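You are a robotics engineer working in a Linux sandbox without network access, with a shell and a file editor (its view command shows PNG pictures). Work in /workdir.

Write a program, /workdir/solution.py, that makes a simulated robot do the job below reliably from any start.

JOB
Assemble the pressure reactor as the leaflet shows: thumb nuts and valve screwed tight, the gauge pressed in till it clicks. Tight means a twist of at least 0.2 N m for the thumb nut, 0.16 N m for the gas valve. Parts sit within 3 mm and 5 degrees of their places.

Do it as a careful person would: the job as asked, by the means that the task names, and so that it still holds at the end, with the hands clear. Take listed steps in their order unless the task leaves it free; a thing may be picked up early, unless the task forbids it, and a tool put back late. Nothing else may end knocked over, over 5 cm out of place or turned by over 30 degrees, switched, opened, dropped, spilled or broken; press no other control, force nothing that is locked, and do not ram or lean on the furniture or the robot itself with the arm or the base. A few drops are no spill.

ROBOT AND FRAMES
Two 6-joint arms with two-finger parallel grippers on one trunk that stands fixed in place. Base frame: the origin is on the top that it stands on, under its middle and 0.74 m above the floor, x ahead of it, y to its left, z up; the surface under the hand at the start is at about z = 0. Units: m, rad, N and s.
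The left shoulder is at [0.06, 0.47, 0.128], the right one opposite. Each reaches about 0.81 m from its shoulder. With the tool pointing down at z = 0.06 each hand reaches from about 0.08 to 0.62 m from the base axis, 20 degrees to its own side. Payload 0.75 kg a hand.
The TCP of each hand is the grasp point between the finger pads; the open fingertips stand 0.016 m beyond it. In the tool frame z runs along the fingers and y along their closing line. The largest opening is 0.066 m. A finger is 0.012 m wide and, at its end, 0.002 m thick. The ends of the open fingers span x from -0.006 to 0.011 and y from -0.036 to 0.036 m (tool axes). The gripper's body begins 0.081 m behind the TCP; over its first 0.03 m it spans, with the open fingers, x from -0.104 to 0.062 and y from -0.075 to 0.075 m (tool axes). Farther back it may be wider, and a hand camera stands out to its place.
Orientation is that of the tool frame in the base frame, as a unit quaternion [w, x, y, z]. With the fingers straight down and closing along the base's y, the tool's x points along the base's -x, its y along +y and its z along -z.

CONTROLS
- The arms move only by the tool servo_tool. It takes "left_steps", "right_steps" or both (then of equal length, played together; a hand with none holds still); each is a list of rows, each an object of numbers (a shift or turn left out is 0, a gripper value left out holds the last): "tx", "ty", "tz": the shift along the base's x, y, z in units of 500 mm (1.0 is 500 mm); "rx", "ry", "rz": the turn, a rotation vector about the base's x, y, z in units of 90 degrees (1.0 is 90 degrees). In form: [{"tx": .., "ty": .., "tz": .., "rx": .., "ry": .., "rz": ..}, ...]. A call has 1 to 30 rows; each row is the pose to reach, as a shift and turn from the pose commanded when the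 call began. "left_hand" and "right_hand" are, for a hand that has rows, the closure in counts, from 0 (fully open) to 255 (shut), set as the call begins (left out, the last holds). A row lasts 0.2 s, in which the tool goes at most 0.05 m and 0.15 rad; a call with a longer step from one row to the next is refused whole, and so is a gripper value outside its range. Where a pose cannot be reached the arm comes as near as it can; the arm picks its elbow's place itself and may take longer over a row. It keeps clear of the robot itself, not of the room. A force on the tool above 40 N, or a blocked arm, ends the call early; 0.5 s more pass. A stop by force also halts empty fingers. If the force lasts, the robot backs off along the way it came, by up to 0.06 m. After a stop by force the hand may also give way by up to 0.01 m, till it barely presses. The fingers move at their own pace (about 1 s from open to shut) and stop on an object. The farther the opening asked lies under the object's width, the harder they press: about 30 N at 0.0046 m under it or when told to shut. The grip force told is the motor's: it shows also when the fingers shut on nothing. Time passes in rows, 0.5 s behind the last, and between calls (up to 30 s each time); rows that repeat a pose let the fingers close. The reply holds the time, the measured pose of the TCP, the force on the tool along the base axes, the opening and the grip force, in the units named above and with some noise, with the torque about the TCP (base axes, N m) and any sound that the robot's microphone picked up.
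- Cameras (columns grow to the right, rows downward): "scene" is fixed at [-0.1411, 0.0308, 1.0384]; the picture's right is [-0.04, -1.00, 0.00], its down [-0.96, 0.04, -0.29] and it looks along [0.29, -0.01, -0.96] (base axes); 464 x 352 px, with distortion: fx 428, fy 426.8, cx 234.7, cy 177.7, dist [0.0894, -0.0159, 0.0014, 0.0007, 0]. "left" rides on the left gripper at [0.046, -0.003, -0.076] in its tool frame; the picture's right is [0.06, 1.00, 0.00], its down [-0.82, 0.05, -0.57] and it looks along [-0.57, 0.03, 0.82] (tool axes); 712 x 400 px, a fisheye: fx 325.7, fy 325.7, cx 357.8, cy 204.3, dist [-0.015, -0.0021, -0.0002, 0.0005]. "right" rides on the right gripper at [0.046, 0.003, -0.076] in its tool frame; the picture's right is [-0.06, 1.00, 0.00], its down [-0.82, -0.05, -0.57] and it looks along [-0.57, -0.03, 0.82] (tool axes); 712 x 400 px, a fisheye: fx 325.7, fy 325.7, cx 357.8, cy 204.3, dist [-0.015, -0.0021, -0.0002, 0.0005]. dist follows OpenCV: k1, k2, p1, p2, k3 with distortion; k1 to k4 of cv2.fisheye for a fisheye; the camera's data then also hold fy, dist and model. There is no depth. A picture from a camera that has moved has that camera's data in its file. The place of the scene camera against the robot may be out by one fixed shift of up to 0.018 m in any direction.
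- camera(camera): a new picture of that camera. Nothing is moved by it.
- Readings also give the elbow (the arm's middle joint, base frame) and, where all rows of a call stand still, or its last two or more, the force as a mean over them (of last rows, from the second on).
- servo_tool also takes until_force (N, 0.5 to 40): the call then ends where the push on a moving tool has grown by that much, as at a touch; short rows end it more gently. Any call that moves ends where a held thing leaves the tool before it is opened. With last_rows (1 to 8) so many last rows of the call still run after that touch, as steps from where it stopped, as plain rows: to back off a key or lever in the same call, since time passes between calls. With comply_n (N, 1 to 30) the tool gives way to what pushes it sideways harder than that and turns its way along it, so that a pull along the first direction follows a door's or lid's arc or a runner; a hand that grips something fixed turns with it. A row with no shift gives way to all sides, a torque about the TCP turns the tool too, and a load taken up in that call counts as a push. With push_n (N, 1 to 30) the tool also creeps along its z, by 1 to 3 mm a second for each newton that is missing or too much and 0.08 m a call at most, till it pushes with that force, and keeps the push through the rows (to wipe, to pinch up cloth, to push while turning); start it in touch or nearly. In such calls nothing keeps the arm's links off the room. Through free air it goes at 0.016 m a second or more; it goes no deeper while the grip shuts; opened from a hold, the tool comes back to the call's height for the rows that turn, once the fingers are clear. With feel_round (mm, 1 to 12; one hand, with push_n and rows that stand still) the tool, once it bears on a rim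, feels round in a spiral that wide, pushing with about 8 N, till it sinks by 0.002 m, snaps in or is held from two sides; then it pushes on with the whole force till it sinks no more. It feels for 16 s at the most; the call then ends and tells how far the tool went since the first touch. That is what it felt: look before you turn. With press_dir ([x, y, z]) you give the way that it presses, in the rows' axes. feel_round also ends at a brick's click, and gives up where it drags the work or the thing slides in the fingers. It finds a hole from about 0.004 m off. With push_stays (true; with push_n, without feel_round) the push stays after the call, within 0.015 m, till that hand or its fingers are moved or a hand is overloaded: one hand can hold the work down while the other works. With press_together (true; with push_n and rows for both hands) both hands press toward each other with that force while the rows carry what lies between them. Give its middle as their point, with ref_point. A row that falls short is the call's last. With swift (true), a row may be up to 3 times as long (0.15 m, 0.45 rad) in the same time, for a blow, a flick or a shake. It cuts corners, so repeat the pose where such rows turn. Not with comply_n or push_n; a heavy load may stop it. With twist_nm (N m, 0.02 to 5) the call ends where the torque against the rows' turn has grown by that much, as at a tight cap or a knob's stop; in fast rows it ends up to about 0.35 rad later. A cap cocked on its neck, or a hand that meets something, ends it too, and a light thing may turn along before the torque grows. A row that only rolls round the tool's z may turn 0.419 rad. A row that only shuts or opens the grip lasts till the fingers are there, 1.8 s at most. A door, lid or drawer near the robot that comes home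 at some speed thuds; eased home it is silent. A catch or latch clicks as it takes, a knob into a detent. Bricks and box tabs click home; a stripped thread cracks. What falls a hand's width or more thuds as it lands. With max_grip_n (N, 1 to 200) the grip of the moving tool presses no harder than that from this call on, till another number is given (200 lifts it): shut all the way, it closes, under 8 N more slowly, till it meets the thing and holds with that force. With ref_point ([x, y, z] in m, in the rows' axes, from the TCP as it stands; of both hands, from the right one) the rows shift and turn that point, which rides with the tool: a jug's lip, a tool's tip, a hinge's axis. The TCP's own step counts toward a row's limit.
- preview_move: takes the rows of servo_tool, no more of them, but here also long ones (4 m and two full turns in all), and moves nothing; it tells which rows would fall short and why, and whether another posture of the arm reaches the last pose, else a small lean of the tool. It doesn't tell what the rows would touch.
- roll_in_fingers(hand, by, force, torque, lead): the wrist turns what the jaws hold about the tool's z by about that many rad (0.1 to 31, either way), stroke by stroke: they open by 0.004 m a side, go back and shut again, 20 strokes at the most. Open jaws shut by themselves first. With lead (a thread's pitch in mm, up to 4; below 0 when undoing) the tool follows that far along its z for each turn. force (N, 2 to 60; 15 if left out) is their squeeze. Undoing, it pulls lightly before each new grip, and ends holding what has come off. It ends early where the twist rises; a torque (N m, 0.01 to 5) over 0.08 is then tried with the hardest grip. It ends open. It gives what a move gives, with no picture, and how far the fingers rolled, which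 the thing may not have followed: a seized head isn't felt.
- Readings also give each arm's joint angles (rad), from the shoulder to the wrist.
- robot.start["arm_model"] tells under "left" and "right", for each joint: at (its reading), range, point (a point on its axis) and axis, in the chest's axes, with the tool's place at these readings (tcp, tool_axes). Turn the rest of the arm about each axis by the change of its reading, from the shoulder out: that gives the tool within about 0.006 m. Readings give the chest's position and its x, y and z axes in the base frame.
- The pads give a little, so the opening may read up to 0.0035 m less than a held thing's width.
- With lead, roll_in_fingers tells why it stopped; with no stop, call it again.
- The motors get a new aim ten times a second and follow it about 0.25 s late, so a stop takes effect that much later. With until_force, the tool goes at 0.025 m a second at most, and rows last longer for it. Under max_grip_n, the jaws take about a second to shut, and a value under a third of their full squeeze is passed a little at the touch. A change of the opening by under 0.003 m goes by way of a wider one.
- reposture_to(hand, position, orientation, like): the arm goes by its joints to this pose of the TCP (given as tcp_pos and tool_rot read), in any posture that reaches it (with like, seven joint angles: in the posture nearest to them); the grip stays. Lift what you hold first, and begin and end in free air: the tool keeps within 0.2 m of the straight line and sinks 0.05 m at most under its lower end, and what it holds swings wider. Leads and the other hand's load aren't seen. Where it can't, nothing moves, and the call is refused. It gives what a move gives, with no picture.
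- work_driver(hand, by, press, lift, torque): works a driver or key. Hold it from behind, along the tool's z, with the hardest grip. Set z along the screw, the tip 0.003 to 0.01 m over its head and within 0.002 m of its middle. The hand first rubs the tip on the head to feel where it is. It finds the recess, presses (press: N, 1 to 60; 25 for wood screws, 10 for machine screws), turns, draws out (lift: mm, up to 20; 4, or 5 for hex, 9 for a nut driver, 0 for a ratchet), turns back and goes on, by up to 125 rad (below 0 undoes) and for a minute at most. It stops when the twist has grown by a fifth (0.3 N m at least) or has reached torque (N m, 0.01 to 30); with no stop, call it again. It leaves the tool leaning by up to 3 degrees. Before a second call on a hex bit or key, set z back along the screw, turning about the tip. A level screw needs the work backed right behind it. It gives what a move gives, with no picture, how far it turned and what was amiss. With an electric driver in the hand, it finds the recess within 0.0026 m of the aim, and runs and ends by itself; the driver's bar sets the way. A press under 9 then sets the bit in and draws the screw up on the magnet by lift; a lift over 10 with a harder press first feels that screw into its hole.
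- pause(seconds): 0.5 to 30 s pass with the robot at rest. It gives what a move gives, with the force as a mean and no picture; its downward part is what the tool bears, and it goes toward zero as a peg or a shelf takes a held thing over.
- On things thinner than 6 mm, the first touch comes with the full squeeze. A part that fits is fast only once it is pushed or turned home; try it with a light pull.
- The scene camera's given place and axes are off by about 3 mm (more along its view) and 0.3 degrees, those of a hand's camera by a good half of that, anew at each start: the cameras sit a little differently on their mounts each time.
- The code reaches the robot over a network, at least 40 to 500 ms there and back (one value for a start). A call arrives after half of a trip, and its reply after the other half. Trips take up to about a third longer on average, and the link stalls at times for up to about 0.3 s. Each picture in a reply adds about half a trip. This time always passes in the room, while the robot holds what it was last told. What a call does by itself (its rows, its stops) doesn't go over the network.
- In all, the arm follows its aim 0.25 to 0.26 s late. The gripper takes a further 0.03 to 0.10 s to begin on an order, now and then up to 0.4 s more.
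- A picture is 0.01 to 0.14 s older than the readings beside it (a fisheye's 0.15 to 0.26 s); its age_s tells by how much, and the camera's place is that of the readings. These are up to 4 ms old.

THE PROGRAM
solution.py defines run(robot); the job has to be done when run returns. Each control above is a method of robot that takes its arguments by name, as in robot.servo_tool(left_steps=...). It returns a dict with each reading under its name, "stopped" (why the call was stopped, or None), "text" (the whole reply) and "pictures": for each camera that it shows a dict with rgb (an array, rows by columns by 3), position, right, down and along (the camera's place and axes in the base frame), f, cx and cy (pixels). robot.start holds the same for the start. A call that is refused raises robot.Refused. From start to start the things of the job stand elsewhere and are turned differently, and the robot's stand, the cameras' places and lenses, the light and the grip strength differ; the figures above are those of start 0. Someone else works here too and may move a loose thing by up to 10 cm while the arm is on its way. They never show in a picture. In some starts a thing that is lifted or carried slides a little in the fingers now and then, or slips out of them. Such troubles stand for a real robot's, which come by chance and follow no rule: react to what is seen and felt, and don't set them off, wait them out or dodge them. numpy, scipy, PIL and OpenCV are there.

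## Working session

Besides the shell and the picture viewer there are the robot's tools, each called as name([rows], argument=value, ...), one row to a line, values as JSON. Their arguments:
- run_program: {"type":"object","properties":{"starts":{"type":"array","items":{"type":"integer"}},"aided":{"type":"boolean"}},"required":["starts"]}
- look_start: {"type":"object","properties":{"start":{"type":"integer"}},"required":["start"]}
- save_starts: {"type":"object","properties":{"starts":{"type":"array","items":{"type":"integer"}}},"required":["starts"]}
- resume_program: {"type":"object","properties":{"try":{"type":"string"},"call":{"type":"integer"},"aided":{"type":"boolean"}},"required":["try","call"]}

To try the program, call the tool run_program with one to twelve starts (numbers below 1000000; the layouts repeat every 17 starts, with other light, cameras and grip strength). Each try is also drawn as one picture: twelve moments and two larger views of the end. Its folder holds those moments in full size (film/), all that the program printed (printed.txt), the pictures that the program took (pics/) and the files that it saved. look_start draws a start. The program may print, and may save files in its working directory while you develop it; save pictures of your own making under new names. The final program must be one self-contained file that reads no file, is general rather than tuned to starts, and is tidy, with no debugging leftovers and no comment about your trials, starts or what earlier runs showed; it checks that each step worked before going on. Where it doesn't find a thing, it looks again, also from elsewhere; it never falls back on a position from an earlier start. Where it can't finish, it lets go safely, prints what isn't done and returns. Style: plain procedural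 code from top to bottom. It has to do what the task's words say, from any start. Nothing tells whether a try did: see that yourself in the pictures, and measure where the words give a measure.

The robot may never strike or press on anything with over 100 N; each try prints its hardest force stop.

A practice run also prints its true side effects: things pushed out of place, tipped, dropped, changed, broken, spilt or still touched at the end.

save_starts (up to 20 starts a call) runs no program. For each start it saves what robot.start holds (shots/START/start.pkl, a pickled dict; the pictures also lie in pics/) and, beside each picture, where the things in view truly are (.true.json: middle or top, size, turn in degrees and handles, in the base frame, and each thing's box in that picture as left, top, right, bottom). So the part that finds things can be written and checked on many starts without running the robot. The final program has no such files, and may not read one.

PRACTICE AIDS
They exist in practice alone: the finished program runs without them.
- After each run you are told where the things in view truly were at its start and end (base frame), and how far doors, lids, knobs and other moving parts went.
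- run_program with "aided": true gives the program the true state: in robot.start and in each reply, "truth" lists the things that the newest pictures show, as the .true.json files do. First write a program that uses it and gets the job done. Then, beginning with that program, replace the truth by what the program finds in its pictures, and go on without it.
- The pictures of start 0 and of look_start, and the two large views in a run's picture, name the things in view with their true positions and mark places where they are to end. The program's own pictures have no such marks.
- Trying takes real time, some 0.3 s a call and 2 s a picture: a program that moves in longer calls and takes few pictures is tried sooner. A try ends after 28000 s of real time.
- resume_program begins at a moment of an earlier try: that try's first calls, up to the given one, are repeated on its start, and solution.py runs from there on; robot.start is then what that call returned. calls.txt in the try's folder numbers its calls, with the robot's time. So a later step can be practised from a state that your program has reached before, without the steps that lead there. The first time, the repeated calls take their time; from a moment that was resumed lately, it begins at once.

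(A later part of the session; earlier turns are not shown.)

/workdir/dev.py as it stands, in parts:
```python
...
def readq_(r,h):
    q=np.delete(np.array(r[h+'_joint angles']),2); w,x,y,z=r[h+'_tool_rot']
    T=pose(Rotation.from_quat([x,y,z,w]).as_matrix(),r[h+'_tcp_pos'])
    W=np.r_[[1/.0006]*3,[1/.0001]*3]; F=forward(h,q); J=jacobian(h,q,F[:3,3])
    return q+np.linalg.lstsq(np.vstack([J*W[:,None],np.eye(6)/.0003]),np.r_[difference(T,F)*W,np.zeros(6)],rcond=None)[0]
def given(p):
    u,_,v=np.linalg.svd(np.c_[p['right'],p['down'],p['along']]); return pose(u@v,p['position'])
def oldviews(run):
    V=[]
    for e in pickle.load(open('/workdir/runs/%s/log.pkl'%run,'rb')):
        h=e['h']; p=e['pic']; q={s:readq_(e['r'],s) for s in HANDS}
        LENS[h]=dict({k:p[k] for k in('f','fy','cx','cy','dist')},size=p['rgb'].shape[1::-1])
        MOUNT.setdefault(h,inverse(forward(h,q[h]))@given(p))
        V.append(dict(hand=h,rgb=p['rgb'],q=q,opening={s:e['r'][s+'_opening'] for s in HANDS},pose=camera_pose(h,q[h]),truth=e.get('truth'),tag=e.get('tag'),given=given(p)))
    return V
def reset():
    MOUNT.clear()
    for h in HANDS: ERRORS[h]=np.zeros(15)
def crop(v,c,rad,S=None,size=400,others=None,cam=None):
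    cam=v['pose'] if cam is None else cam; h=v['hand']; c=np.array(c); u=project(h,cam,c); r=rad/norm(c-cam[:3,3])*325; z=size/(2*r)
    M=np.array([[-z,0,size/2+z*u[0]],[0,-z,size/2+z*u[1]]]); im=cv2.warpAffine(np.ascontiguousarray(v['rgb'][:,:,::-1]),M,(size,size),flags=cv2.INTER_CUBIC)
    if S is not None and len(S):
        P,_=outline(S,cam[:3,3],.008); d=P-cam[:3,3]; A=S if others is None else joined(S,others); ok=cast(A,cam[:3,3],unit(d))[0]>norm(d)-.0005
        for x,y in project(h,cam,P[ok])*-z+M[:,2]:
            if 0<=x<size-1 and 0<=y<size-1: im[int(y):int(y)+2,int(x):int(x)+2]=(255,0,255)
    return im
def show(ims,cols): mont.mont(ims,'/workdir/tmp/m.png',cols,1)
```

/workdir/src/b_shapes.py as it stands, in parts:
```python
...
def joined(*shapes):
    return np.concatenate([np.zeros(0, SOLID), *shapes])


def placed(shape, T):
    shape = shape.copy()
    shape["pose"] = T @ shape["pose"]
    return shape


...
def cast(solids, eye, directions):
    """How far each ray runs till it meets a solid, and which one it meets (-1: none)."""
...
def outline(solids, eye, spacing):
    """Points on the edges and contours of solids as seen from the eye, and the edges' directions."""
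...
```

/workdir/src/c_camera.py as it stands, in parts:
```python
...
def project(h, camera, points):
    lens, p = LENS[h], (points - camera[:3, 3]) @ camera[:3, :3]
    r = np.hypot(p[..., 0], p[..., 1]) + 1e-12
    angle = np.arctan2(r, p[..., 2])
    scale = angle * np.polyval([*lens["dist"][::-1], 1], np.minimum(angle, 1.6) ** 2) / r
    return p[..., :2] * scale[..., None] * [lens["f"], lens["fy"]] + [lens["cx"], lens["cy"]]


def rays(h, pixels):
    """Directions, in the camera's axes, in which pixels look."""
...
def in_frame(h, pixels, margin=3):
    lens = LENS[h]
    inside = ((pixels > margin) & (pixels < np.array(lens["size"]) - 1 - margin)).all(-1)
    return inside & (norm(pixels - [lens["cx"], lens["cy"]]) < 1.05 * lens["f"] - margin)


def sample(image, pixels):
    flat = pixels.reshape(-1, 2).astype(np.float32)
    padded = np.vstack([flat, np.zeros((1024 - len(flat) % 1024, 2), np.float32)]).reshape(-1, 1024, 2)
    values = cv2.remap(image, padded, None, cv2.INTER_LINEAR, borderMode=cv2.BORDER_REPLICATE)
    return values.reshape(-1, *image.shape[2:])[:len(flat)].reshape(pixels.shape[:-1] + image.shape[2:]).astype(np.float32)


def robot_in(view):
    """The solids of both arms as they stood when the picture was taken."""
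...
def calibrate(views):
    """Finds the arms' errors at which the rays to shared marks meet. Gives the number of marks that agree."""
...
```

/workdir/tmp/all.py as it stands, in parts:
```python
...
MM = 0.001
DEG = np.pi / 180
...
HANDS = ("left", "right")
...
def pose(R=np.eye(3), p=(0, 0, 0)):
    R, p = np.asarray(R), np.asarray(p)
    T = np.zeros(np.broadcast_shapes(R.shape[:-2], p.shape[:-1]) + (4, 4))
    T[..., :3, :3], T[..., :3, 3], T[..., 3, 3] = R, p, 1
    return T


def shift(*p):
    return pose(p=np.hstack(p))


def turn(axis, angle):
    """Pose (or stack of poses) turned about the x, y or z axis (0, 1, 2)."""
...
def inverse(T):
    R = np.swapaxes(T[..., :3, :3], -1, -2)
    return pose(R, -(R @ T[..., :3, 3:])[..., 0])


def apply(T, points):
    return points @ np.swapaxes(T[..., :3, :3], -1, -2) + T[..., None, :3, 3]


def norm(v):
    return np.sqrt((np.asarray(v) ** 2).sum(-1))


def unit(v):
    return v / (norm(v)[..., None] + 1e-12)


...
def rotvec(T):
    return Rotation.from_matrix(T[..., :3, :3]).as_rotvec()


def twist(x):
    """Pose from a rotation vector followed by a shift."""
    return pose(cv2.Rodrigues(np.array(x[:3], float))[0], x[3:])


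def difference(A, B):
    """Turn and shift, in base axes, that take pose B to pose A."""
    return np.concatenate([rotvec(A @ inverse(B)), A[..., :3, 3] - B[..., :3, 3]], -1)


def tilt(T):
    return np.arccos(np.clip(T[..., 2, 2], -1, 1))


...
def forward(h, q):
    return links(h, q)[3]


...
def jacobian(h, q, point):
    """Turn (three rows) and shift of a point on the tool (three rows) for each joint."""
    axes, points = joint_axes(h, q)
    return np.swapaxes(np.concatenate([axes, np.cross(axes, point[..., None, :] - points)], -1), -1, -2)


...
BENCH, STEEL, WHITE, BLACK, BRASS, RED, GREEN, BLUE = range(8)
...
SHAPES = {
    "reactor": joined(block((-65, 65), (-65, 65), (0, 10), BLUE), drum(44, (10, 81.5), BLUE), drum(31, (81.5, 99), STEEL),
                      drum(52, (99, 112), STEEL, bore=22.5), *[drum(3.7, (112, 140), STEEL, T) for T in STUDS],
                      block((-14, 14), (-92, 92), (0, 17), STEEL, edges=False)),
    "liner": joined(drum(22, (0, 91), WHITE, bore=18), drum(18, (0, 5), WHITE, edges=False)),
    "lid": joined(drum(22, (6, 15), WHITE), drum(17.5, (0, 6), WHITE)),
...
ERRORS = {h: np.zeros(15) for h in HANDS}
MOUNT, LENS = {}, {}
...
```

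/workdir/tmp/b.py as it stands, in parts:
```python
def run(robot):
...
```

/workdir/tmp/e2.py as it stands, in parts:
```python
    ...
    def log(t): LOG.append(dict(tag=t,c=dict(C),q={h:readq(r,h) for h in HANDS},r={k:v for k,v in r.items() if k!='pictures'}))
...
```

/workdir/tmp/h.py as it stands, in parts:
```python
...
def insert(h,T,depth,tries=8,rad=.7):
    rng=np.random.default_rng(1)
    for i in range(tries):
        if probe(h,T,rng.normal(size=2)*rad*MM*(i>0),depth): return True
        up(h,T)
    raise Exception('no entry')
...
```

```bash
cd /workdir; cat > src/d_fit.py <<'EOF'


# ---------------------------------------------------------------- fitting shapes to pictures

BENCH_COLOUR = np.array([112, 124, 128])
GAIN = {h: np.ones(3) for h in HANDS}


def balance(views):
    """Sets each camera's gains so that the bench looks the same in all light."""
    grid = np.stack(np.meshgrid(np.arange(0.06, 0.36, 0.01), np.arange(-0.4, 0.4, 0.01), [0.0]), -1).reshape(-1, 3)
    for h in HANDS:
        colours = np.vstack([sample(view["rgb"], pixels[seen]) for view in views if view["hand"] == h
                             for pixels, seen in [sight(view, grid, robot_in(view))]])
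        GAIN[h] = (BENCH_COLOUR / np.median(colours, 0)).astype(np.float32)


def sight(view, points, solids):
    """Where points lie in the picture, and whether they show there."""
    eye = view["pose"][:3, 3]
    pixels = project(view["hand"], view["pose"], points)
    seen = in_frame(view["hand"], pixels)
    seen[seen] = cast(solids, eye, unit(points[seen] - eye))[0] > norm(points[seen] - eye) - 0.4 * MM
    return pixels, seen


def colours_at(view, pixels):
    return sample(view["rgb"], pixels) * GAIN[view["hand"]]


def ramp(value, low, high):
    return np.clip((value - low) / (high - low), 0, 1)


def likeness(rgb):
    """How well balanced pixel colours pass for each of the materials."""
    r, g, b = np.moveaxis(np.log(rgb + 6), -1, 0)
    red = ramp(r - g, 0.3, 0.5) * ramp(r - b, 0.25, 0.5) * ramp(g - b - 0.8 * (r - g), 0.1, -0.2)
    brass = ramp(g - b, 0.15, 0.4) * ramp(r - g, -0.15, -0.03) * (1 - red)
    green = ramp(g - r, 0.25, 0.45) * ramp(g - b, 0.12, 0.35)
    blue = ramp(b - r, 0.25, 0.45) * (1 - green)
    plain = 1 - np.maximum(np.maximum(red, brass), green)
    black = ramp(g, 4.5, 4.1) * plain * (1 - blue)
    white = ramp(r, 4.6, 5.0) * plain * (1 - blue)
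    return np.stack([plain * (1 - 0.7 * black), 0.3 + 0.7 * plain, white, black, brass, red, green, blue], -1)


def contour(view, shape, scene, spacing=0.011):
    """The edge points of a shape that show in a picture, with the materials on their two sides."""
    h, camera = view["hand"], view["pose"]
    points, tangents = outline(shape, camera[:3, 3], spacing)
    pixels, seen = sight(view, points, scene)
    points, pixels = points[seen], pixels[seen]
    along = unit(project(h, camera, points + 1e-5 * tangents[seen]) - pixels)
    beside = pixels[:, None] + np.array([[-1.5], [1.5]]) * (along[:, None, ::-1] * [-1, 1])
    met = cast(scene, camera[:3, 3], rays(h, beside).reshape(-1, 3) @ camera[:3, :3].T)[1].reshape(-1, 2)
    sides = np.append(scene["colour"], BENCH)[met]
    keep = (sides != BLACK).any(1)
    return points[keep], tangents[seen][keep], sides[keep], np.where(met[:, 0] == met[:, 1], 0.4, 1)[keep]


def seek_edges(view, points, tangents, sides, blur):
    """For each contour point: its normal in the picture, the pixels to the best edge along it, and how good that is."""
    h, camera = view["hand"], view["pose"]
    pixels = project(h, camera, points)
    along = unit(project(h, camera, points + 1e-5 * tangents) - pixels)
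    normal = along[:, ::-1] * [-1, 1]
    step = 0.5 if blur < 2 else 1.0
    k, reach = int(1 / step), np.ceil(2.2 * blur) + 2
    s = np.arange(-reach, reach + 0.1, step)
    rgb = colours_at(view, pixels[:, None, None] + s[:, None, None] * normal[:, None, None] + [[-1], [1]] * along[:, None, None]).mean(2)
    level = np.sqrt(rgb + 8)
    slope = norm(level[:, 3 * k:-k] - level[:, k:-3 * k])
    like, n = likeness(rgb), np.arange(len(points))
    before, after = like[n, :, sides[:, 0]], like[n, :, sides[:, 1]]
    change = (before[:, :-4 * k] - before[:, 4 * k:]) + (after[:, 4 * k:] - after[:, :-4 * k])
    fitting = (0.3 + 0.7 * before[:, :-4 * k] * after[:, 4 * k:]) * np.clip(1 + 0.5 * change, 0.3, 1.3)
    peak = (slope[:, 1:-1] >= slope[:, 2:]) & (slope[:, 1:-1] > slope[:, :-2])
    s = s[2 * k + 1:-2 * k - 1]
    merit = peak * (slope ** 2 / (slope ** 2 + 0.5) * fitting)[:, 1:-1] * np.exp(-0.5 * (s / blur) ** 2)
    best = merit.argmax(1)
    a, b, c = (slope[n, best + d] for d in range(3))
    return normal, s[best] + step * np.clip(0.5 * (a - c) / (a - 2 * b + c - 1e-9), -0.5, 0.5), np.minimum(merit[n, best], 1)


def body(kind, T, doubt=None):
    """A thing at a pose; doubt (turns, then shifts, along base axes) frees it for fitting."""
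    return dict(kind=kind, pose=T, doubt=doubt)


def solids_of(things):
    return joined(*[placed(SHAPES[thing["kind"]], thing["pose"]) for thing in things])


def middle(thing):
    return (thing["pose"] @ SHAPES[thing["kind"]]["pose"][0])[:3, 3]


def nudged(T, x, centre):
    return shift(centre) @ twist(x) @ shift(-centre) @ T


def fit(things, views, blurs, others=(), camera_doubt=None):
    """Moves the free things, and with camera_doubt the cameras too, till the contours lie on the pictures' edges."""
    items = [*things, *views]
    doubts = [thing["doubt"] for thing in things] + [camera_doubt] * len(views)
    prior = np.concatenate([np.full(6, 1e14) if d is None else np.array(d, float) ** -2 for d in doubts])
    moved, robots = np.zeros(len(prior)), [robot_in(view) for view in views]
    for turn_number, blur in enumerate(blurs):
        centres = [middle(thing) for thing in things] + [view["pose"][:3, 3] for view in views]
        if turn_number % 2 == 0:
            scene, contours = solids_of([*things, *others]), []
            for v, view in enumerate(views):
                for t, thing in enumerate(things):
                    points, tangents, sides, weight = contour(view, solids_of([thing]), joined(scene, robots[v]))
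                    if len(points):
                        contours.append((t, v, apply(inverse(thing["pose"]), points), tangents @ thing["pose"][:3, :3], sides, weight))
        H, g, score = np.diag(prior), -prior * moved, np.zeros((len(things), len(views), 2))
        for t, v, points, tangents, sides, weight in contours:
            T, view, c = things[t]["pose"], views[v], len(things) + v
            points = apply(T, points)
            normal, offset, merit = seek_edges(view, points, tangents @ T[:3, :3].T, sides, blur)
            pixels = project(view["hand"], view["pose"], points[:, None] + 1e-6 * np.eye(4, 3, -1))
            rate = ((pixels[:, 1:] - pixels[:, :1]) * normal[:, None]).sum(-1) * 1e6
            J = np.c_[np.cross(points - centres[t], rate), rate, np.cross(rate, points - centres[c]), -rate]
            where = np.r_[6 * t:6 * t + 6, 6 * c:6 * c + 6]
            weighted = J.T * (merit * weight / (0.5 + 0.25 * blur) ** 2)
            H[np.ix_(where, where)] += weighted @ J
            g[where] += weighted @ offset
            score[t, v] = merit @ weight, weight.sum()
        x = np.linalg.solve(H, g)
        moved += x
        for item, step, centre in zip(items, x.reshape(-1, 6), centres):
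            item["pose"] = nudged(item["pose"], step, centre)
    spread = np.sqrt(np.diag(np.linalg.inv(H))).reshape(-1, 6)
    for thing, tally, error in zip(things, score, spread):
        thing.update(match=tally[:, 0].sum() / (tally[:, 1].sum() + 3), shown=tally[:, 1].sum(), error=error, tally=tally)
EOF
cat >> dev.py <<'EOF'
NAME={'white liner':'liner','liner lid':'lid','red gasket':'gasket','reactor head':'head','thumb nut':'nut','gas valve':'valve','pressure gauge':'gauge','parts board':'board'}
REACT={0:(.235,-.06),6:(.235,-.06),14:(.235,-.06),1:(.285,-.01),5:(.285,-.01),8:(.285,-.01),9:(.285,-.01),2:(.285,.09),4:(.285,.09),3:(.335,-.06),13:(.335,-.06),7:(.285,-.06),10:(.285,-.06),11:(.235,.04),12:(.235,-.01),16:(.235,-.01),15:(.335,-.01)}
CENTRE=dict(liner=[0,0,.0455],lid=[0,0,.0075],gasket=[0,0,.003],head=[0,0,.021],nut=[0,0,.0155],valve=[.008,0,.03],gauge=[0,0,.0375],board=[0,0,.012],reactor=[0,0,0])
def centre(t): return apply(t['pose'],np.array([CENTRE[t['kind']]]))[0]
def truthlist(V):
    seen={}
    for v in V:
        for t in v['truth'] or []:
            if t['name'] in NAME: seen[(t['name'],tuple(np.round(t['centre'],2)))]=t
    o=[]
    for t in seen.values():
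        if all(t['name']!=u['name'] or norm(np.array(t['centre'])-u['centre'])>.01 for u in o): o.append(t)
    return o
def truththings(V,s):
    o=[body('reactor',shift(*REACT[s%17],0))]; o[0]['true']=np.r_[REACT[s%17],0]
    for t in truthlist(V):
        k=NAME[t['name']]
        if t['tilt']>5: continue
        R=turn(2,(t['yaw']+dict(board=90,gauge=-90).get(k,0))*DEG); c=np.array(t['centre'])
        if k=='board': c[2]=.012
        o.append(body(k,shift(c)@R@shift(-np.array(CENTRE[k])))); o[-1]['true']=c
    return o
EOF
python3 - <<'EOF'
s=open('dev.py').read()
s=s.replace("""        V.append(dict(hand=h,""","""        F=forward(h,q[h]); W=np.r_[[1/.0002]*3,[1/.00006]*3]; q[h]=q[h]+np.linalg.lstsq(np.vstack([jacobian(h,q[h],F[:3,3])*W[:,None],np.eye(6)/.003]),np.r_[difference(given(p)@inverse(MOUNT[h]),F)*W,np.zeros(6)],rcond=None)[0]
        V.append(dict(hand=h,""").replace("    V=[]\n    for e in pickle","""    V=[]; r=pickle.load(open('/workdir/shots/%d/start.pkl'%int(run.split('start')[1]),'rb'))
    for h in HANDS: MOUNT[h]=inverse(forward(h,readq_(r,h)))@given(r['pictures'][h])
    for e in pickle""")
open('dev.py','w').write(s)
EOF
cat > tmp/t1.py <<'EOF'
import sys; sys.path.insert(0,'/workdir')
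from dev import *
for s in(0,4,9):
    reset(); A=oldviews('003_start%d'%s); V=A[::2]; print(MOUNT['left'][:3,3]*1e3,rotvec(MOUNT['left'])/DEG); n=calibrate(V); balance(V); print(s,n,GAIN)
    for h in HANDS: print('   ',ERRORS[h][:12]/DEG,ERRORS[h][12:]*1e3)
    T=truththings(A,s); t0=time.time()
    for t in T:
        t['doubt']=[.02,.02,.1,.005,.005,.005]; fit([t],V,[4,3,2,1.5,1,1],[o for o in T if o is not t])
        print('  ',t['kind'],(centre(t)-t['true'])*1e3,'tilt %.1f'%(tilt(t['pose'])/DEG),'match %.2f'%t['match'],int(t['shown']),t['error'][3:]*1e3)
    print(time.time()-t0)
EOF
python3 tmp/t1.py
```

```text
[ 46.57  -2.71 -76.14] [-28.17 -26.48  83.52]
0 2044 {'left': array([0.73, 0.78, 0.83], dtype=float32), 'right': array([0.73, 0.78, 0.82], dtype=float32)}
    [-1.21  0.15  0.14  2.6   0.94  3.33  0.11 -0.01 -0.02 -0.17 -0.07 -0.05] [-0.77  0.64  1.53]
    [-2.45  0.79 -0.16  6.65  0.53 -4.97 -0.    0.02  0.02 -0.02  0.05  0.  ] [ 0.3   0.15 -1.21]
   reactor [ 0.07  4.55 -2.94] tilt 1.0 match 0.45 5324 [0.03 0.05 0.04]
   liner [ 1.02 10.   -7.26] tilt 4.5 match 0.44 543 [0.12 0.49 0.31]
   lid [-1.04  3.78 -1.05] tilt 10.0 match 0.52 430 [0.2  0.13 0.21]
   gasket [ 0.44  0.97 -2.94] tilt 2.0 match 0.47 1012 [0.06 0.07 0.1 ]
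   head [-0.47  1.23 -4.37] tilt 0.8 match 0.52 2442 [0.04 0.04 0.06]
   nut [-1.43  5.24 -2.55] tilt 1.5 match 0.65 296 [0.14 0.1  0.28]
   nut [  1.54   5.05 -10.56] tilt 1.0 match 0.59 87 [0.2  0.2  0.39]
   nut [ 0.35  1.98 -3.04] tilt 2.8 match 0.70 449 [0.05 0.07 0.17]
   nut [ 0.31  2.06 -5.68] tilt 1.3 match 0.73 325 [0.09 0.08 0.17]
   valve [-0.31  4.28 -2.52] tilt 2.1 match 0.58 816 [0.11 0.08 0.13]
   board [-0.36  2.02 -4.56] tilt 0.9 match 0.61 1372 [0.05 0.05 0.08]
   board [-1.43  3.59 -4.85] tilt 3.5 match 0.70 933 [0.07 0.05 0.09]
8.78237009048462
[ 47.32  -2.59 -76.09] [-28.28 -26.34  83.5 ]
4 2579 {'left': array([0.92, 0.98, 1.06], dtype=float32), 'right': array([0.82, 0.88, 0.94], dtype=float32)}
    [ 0.35  0.19  0.12 -0.86 -0.04 -1.76 -0.01 -0.    0.01 -0.08  0.06  0.06] [-0.37  1.22  1.3 ]
    [ 0.26  0.16 -0.15 -0.2   0.02  2.96  0.01  0.03  0.01  0.05  0.05  0.07] [-0.74  1.38  1.23]
   reactor [-1.49  1.57 -1.05] tilt 0.1 match 0.58 5482 [0.03 0.04 0.03]
   liner [-1.43  2.48 -1.53] tilt 0.4 match 0.54 718 [0.09 0.12 0.1 ]
   lid [-3.03 -0.59  4.69] tilt 12.5 match 0.53 400 [0.13 0.16 0.19]
   gasket [-2.57  1.47 -0.91] tilt 2.1 match 0.57 752 [0.07 0.08 0.12]
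   head [-2.36  0.99 -1.65] tilt 1.3 match 0.59 1008 [0.06 0.07 0.1 ]
   nut [-0.92  0.81 -1.47] tilt 0.6 match 0.84 585 [0.05 0.06 0.1 ]
   nut [-1.24  0.17 -1.6 ] tilt 0.2 match 0.87 369 [0.06 0.07 0.13]
   nut [ 0.74  1.91 -1.87] tilt 1.2 match 0.88 390 [0.08 0.06 0.16]
   nut [-0.49  0.3  -1.64] tilt 0.5 match 0.81 515 [0.05 0.06 0.1 ]
   valve [-1.23  1.95 -0.99] tilt 0.5 match 0.64 767 [0.1  0.08 0.13]
   gauge [-1.82  1.4  -1.5 ] tilt 1.3 match 0.73 1332 [0.04 0.03 0.07]
   board [-3.19  3.37  0.72] tilt 3.2 match 0.59 815 [0.07 0.09 0.12]
   board [ 0.03  1.71 -1.93] tilt 0.7 match 0.70 1802 [0.03 0.05 0.06]
9.108522891998291
[ 46.06  -2.28 -76.06] [-28.06 -26.45  83.57]
9 2298 {'left': array([0.95, 0.99, 1.03], dtype=float32), 'right': array([0.8 , 0.86, 0.91], dtype=float32)}
    [ 0.95 -0.17 -0.22 -1.61 -1.96 -2.88  0.06  0.09  0.02 -0.19  0.02  0.03] [0.26 1.91 1.85]
    [-0.27 -0.11 -0.48  0.9  -1.04 -0.68  0.03  0.06  0.03 -0.09 -0.03 -0.04] [ 0.78 -1.51  0.54]
   reactor [5.03 0.73 0.87] tilt 0.6 match 0.52 5296 [0.03 0.05 0.03]
   liner [ 2.29 -0.49  1.43] tilt 1.1 match 0.48 290 [0.23 0.19 0.31]
   lid [4.48 0.81 3.66] tilt 9.1 match 0.48 382 [0.14 0.17 0.21]
   gasket [ 4.04  1.03 -0.28] tilt 2.8 match 0.58 1003 [0.05 0.06 0.09]
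   head [ 4.3   0.93 -0.13] tilt 1.1 match 0.51 1964 [0.04 0.04 0.07]
   nut [ 4.06 -0.06 -0.68] tilt 0.9 match 0.80 246 [0.12 0.1  0.2 ]
   nut [4.98 1.08 0.71] tilt 2.1 match 0.77 325 [0.12 0.08 0.19]
   nut [ 4.99  0.01 -1.24] tilt 1.3 match 0.78 317 [0.08 0.08 0.15]
   gauge [ 5.17 -0.05 -0.25] tilt 1.5 match 0.82 494 [0.07 0.07 0.13]
   board [ 4.52  0.86 -0.05] tilt 0.2 match 0.66 1313 [0.04 0.06 0.08]
   board [ 4.98 -0.06 -0.54] tilt 0.4 match 0.74 1343 [0.05 0.05 0.06]
8.337512731552124
```

```bash
cd /workdir; cat > tmp/t2.py <<'EOF'
import sys; sys.path.insert(0,'/workdir')
from dev import *
for s in(0,4,9):
    L=pickle.load(open('runs/003_start%d/log.pkl'%s,'rb'))
    for h in HANDS:
        M=[];M2=[]
        for e in L:
            if e['h']==h:
                w,x,y,z=e['r'][h+'_tool_rot']; T=pose(Rotation.from_quat([x,y,z,w]).as_matrix(),e['r'][h+'_tcp_pos']); M2.append(inverse(T)@given(e['pic']))
                M.append(inverse(forward(h,np.delete(np.array(e['r'][h+'_joint angles']),2)))@given(e['pic']))
        for M in(np.array(M),np.array(M2)):
            d=np.c_[rotvec(M)/DEG,M[:,:3,3]*1e3]; print(s,h,np.median(d,0),d.std(0))
reset(); A=oldviews('003_start4'); V=A[::2]; calibrate(V); balance(V); T=truththings(A,4); ims=[]
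for t in T:
    if t['kind'] in('lid','gasket','head','reactor'):
        t['doubt']=[.001,.001,.1,.005,.005,.005]; fit([t],V,[4,3,2,1.5,1,1],[o for o in T if o is not t])
        i=np.argsort(-t['tally'][:,1])[:6]; i=sorted(i,key=lambda k:-unit(centre(t)-V[k]['pose'][:3,3])[2])[:2]
        for k in i: ims.append(crop(V[k],centre(t)+Z*.07*(t['kind']=='reactor'),dict(reactor=.11,head=.06).get(t['kind'],.035),solids_of([t]),420))
show(ims,4)
EOF
python3 tmp/t2.py
```

```text
0 left [-28.2  -26.42  83.56  46.53  -2.86 -76.19] [0.08 0.08 0.05 0.24 0.31 0.3 ]
0 left [-28.12 -26.39  83.63  46.16  -2.81 -76.25] [0.06 0.06 0.05 0.2  0.4  0.18]
0 right [-26.88 -28.63  90.2   46.74   2.92 -75.96] [0.07 0.07 0.05 0.21 0.36 0.29]
0 right [-26.91 -28.58  90.17  46.51   2.92 -76.06] [0.07 0.1  0.05 0.17 0.19 0.15]
4 left [-28.13 -26.36  83.5   46.96  -3.3  -76.09] [0.07 0.07 0.05 0.4  0.75 0.43]
4 left [-28.09 -26.33  83.53  46.66  -3.37 -76.23] [0.08 0.07 0.04 0.38 0.42 0.3 ]
4 right [-27.   -28.6   90.14  46.72   2.97 -76.33] [0.09 0.14 0.08 0.31 0.2  0.28]
4 right [-26.97 -28.52  90.1   46.41   2.82 -76.23] [0.09 0.06 0.07 0.22 0.27 0.15]
9 left [-28.11 -26.5   83.57  46.7   -2.45 -76.21] [0.09 0.07 0.06 0.53 0.33 0.3 ]
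9 left [-28.03 -26.47  83.61  46.38  -2.44 -76.35] [0.08 0.06 0.06 0.38 0.25 0.19]
9 right [-26.87 -28.53  90.26  46.67   2.81 -76.2 ] [0.09 0.08 0.06 0.25 0.36 0.33]
9 right [-26.87 -28.49  90.23  46.43   2.75 -76.17] [0.1  0.07 0.05 0.16 0.17 0.18]
```

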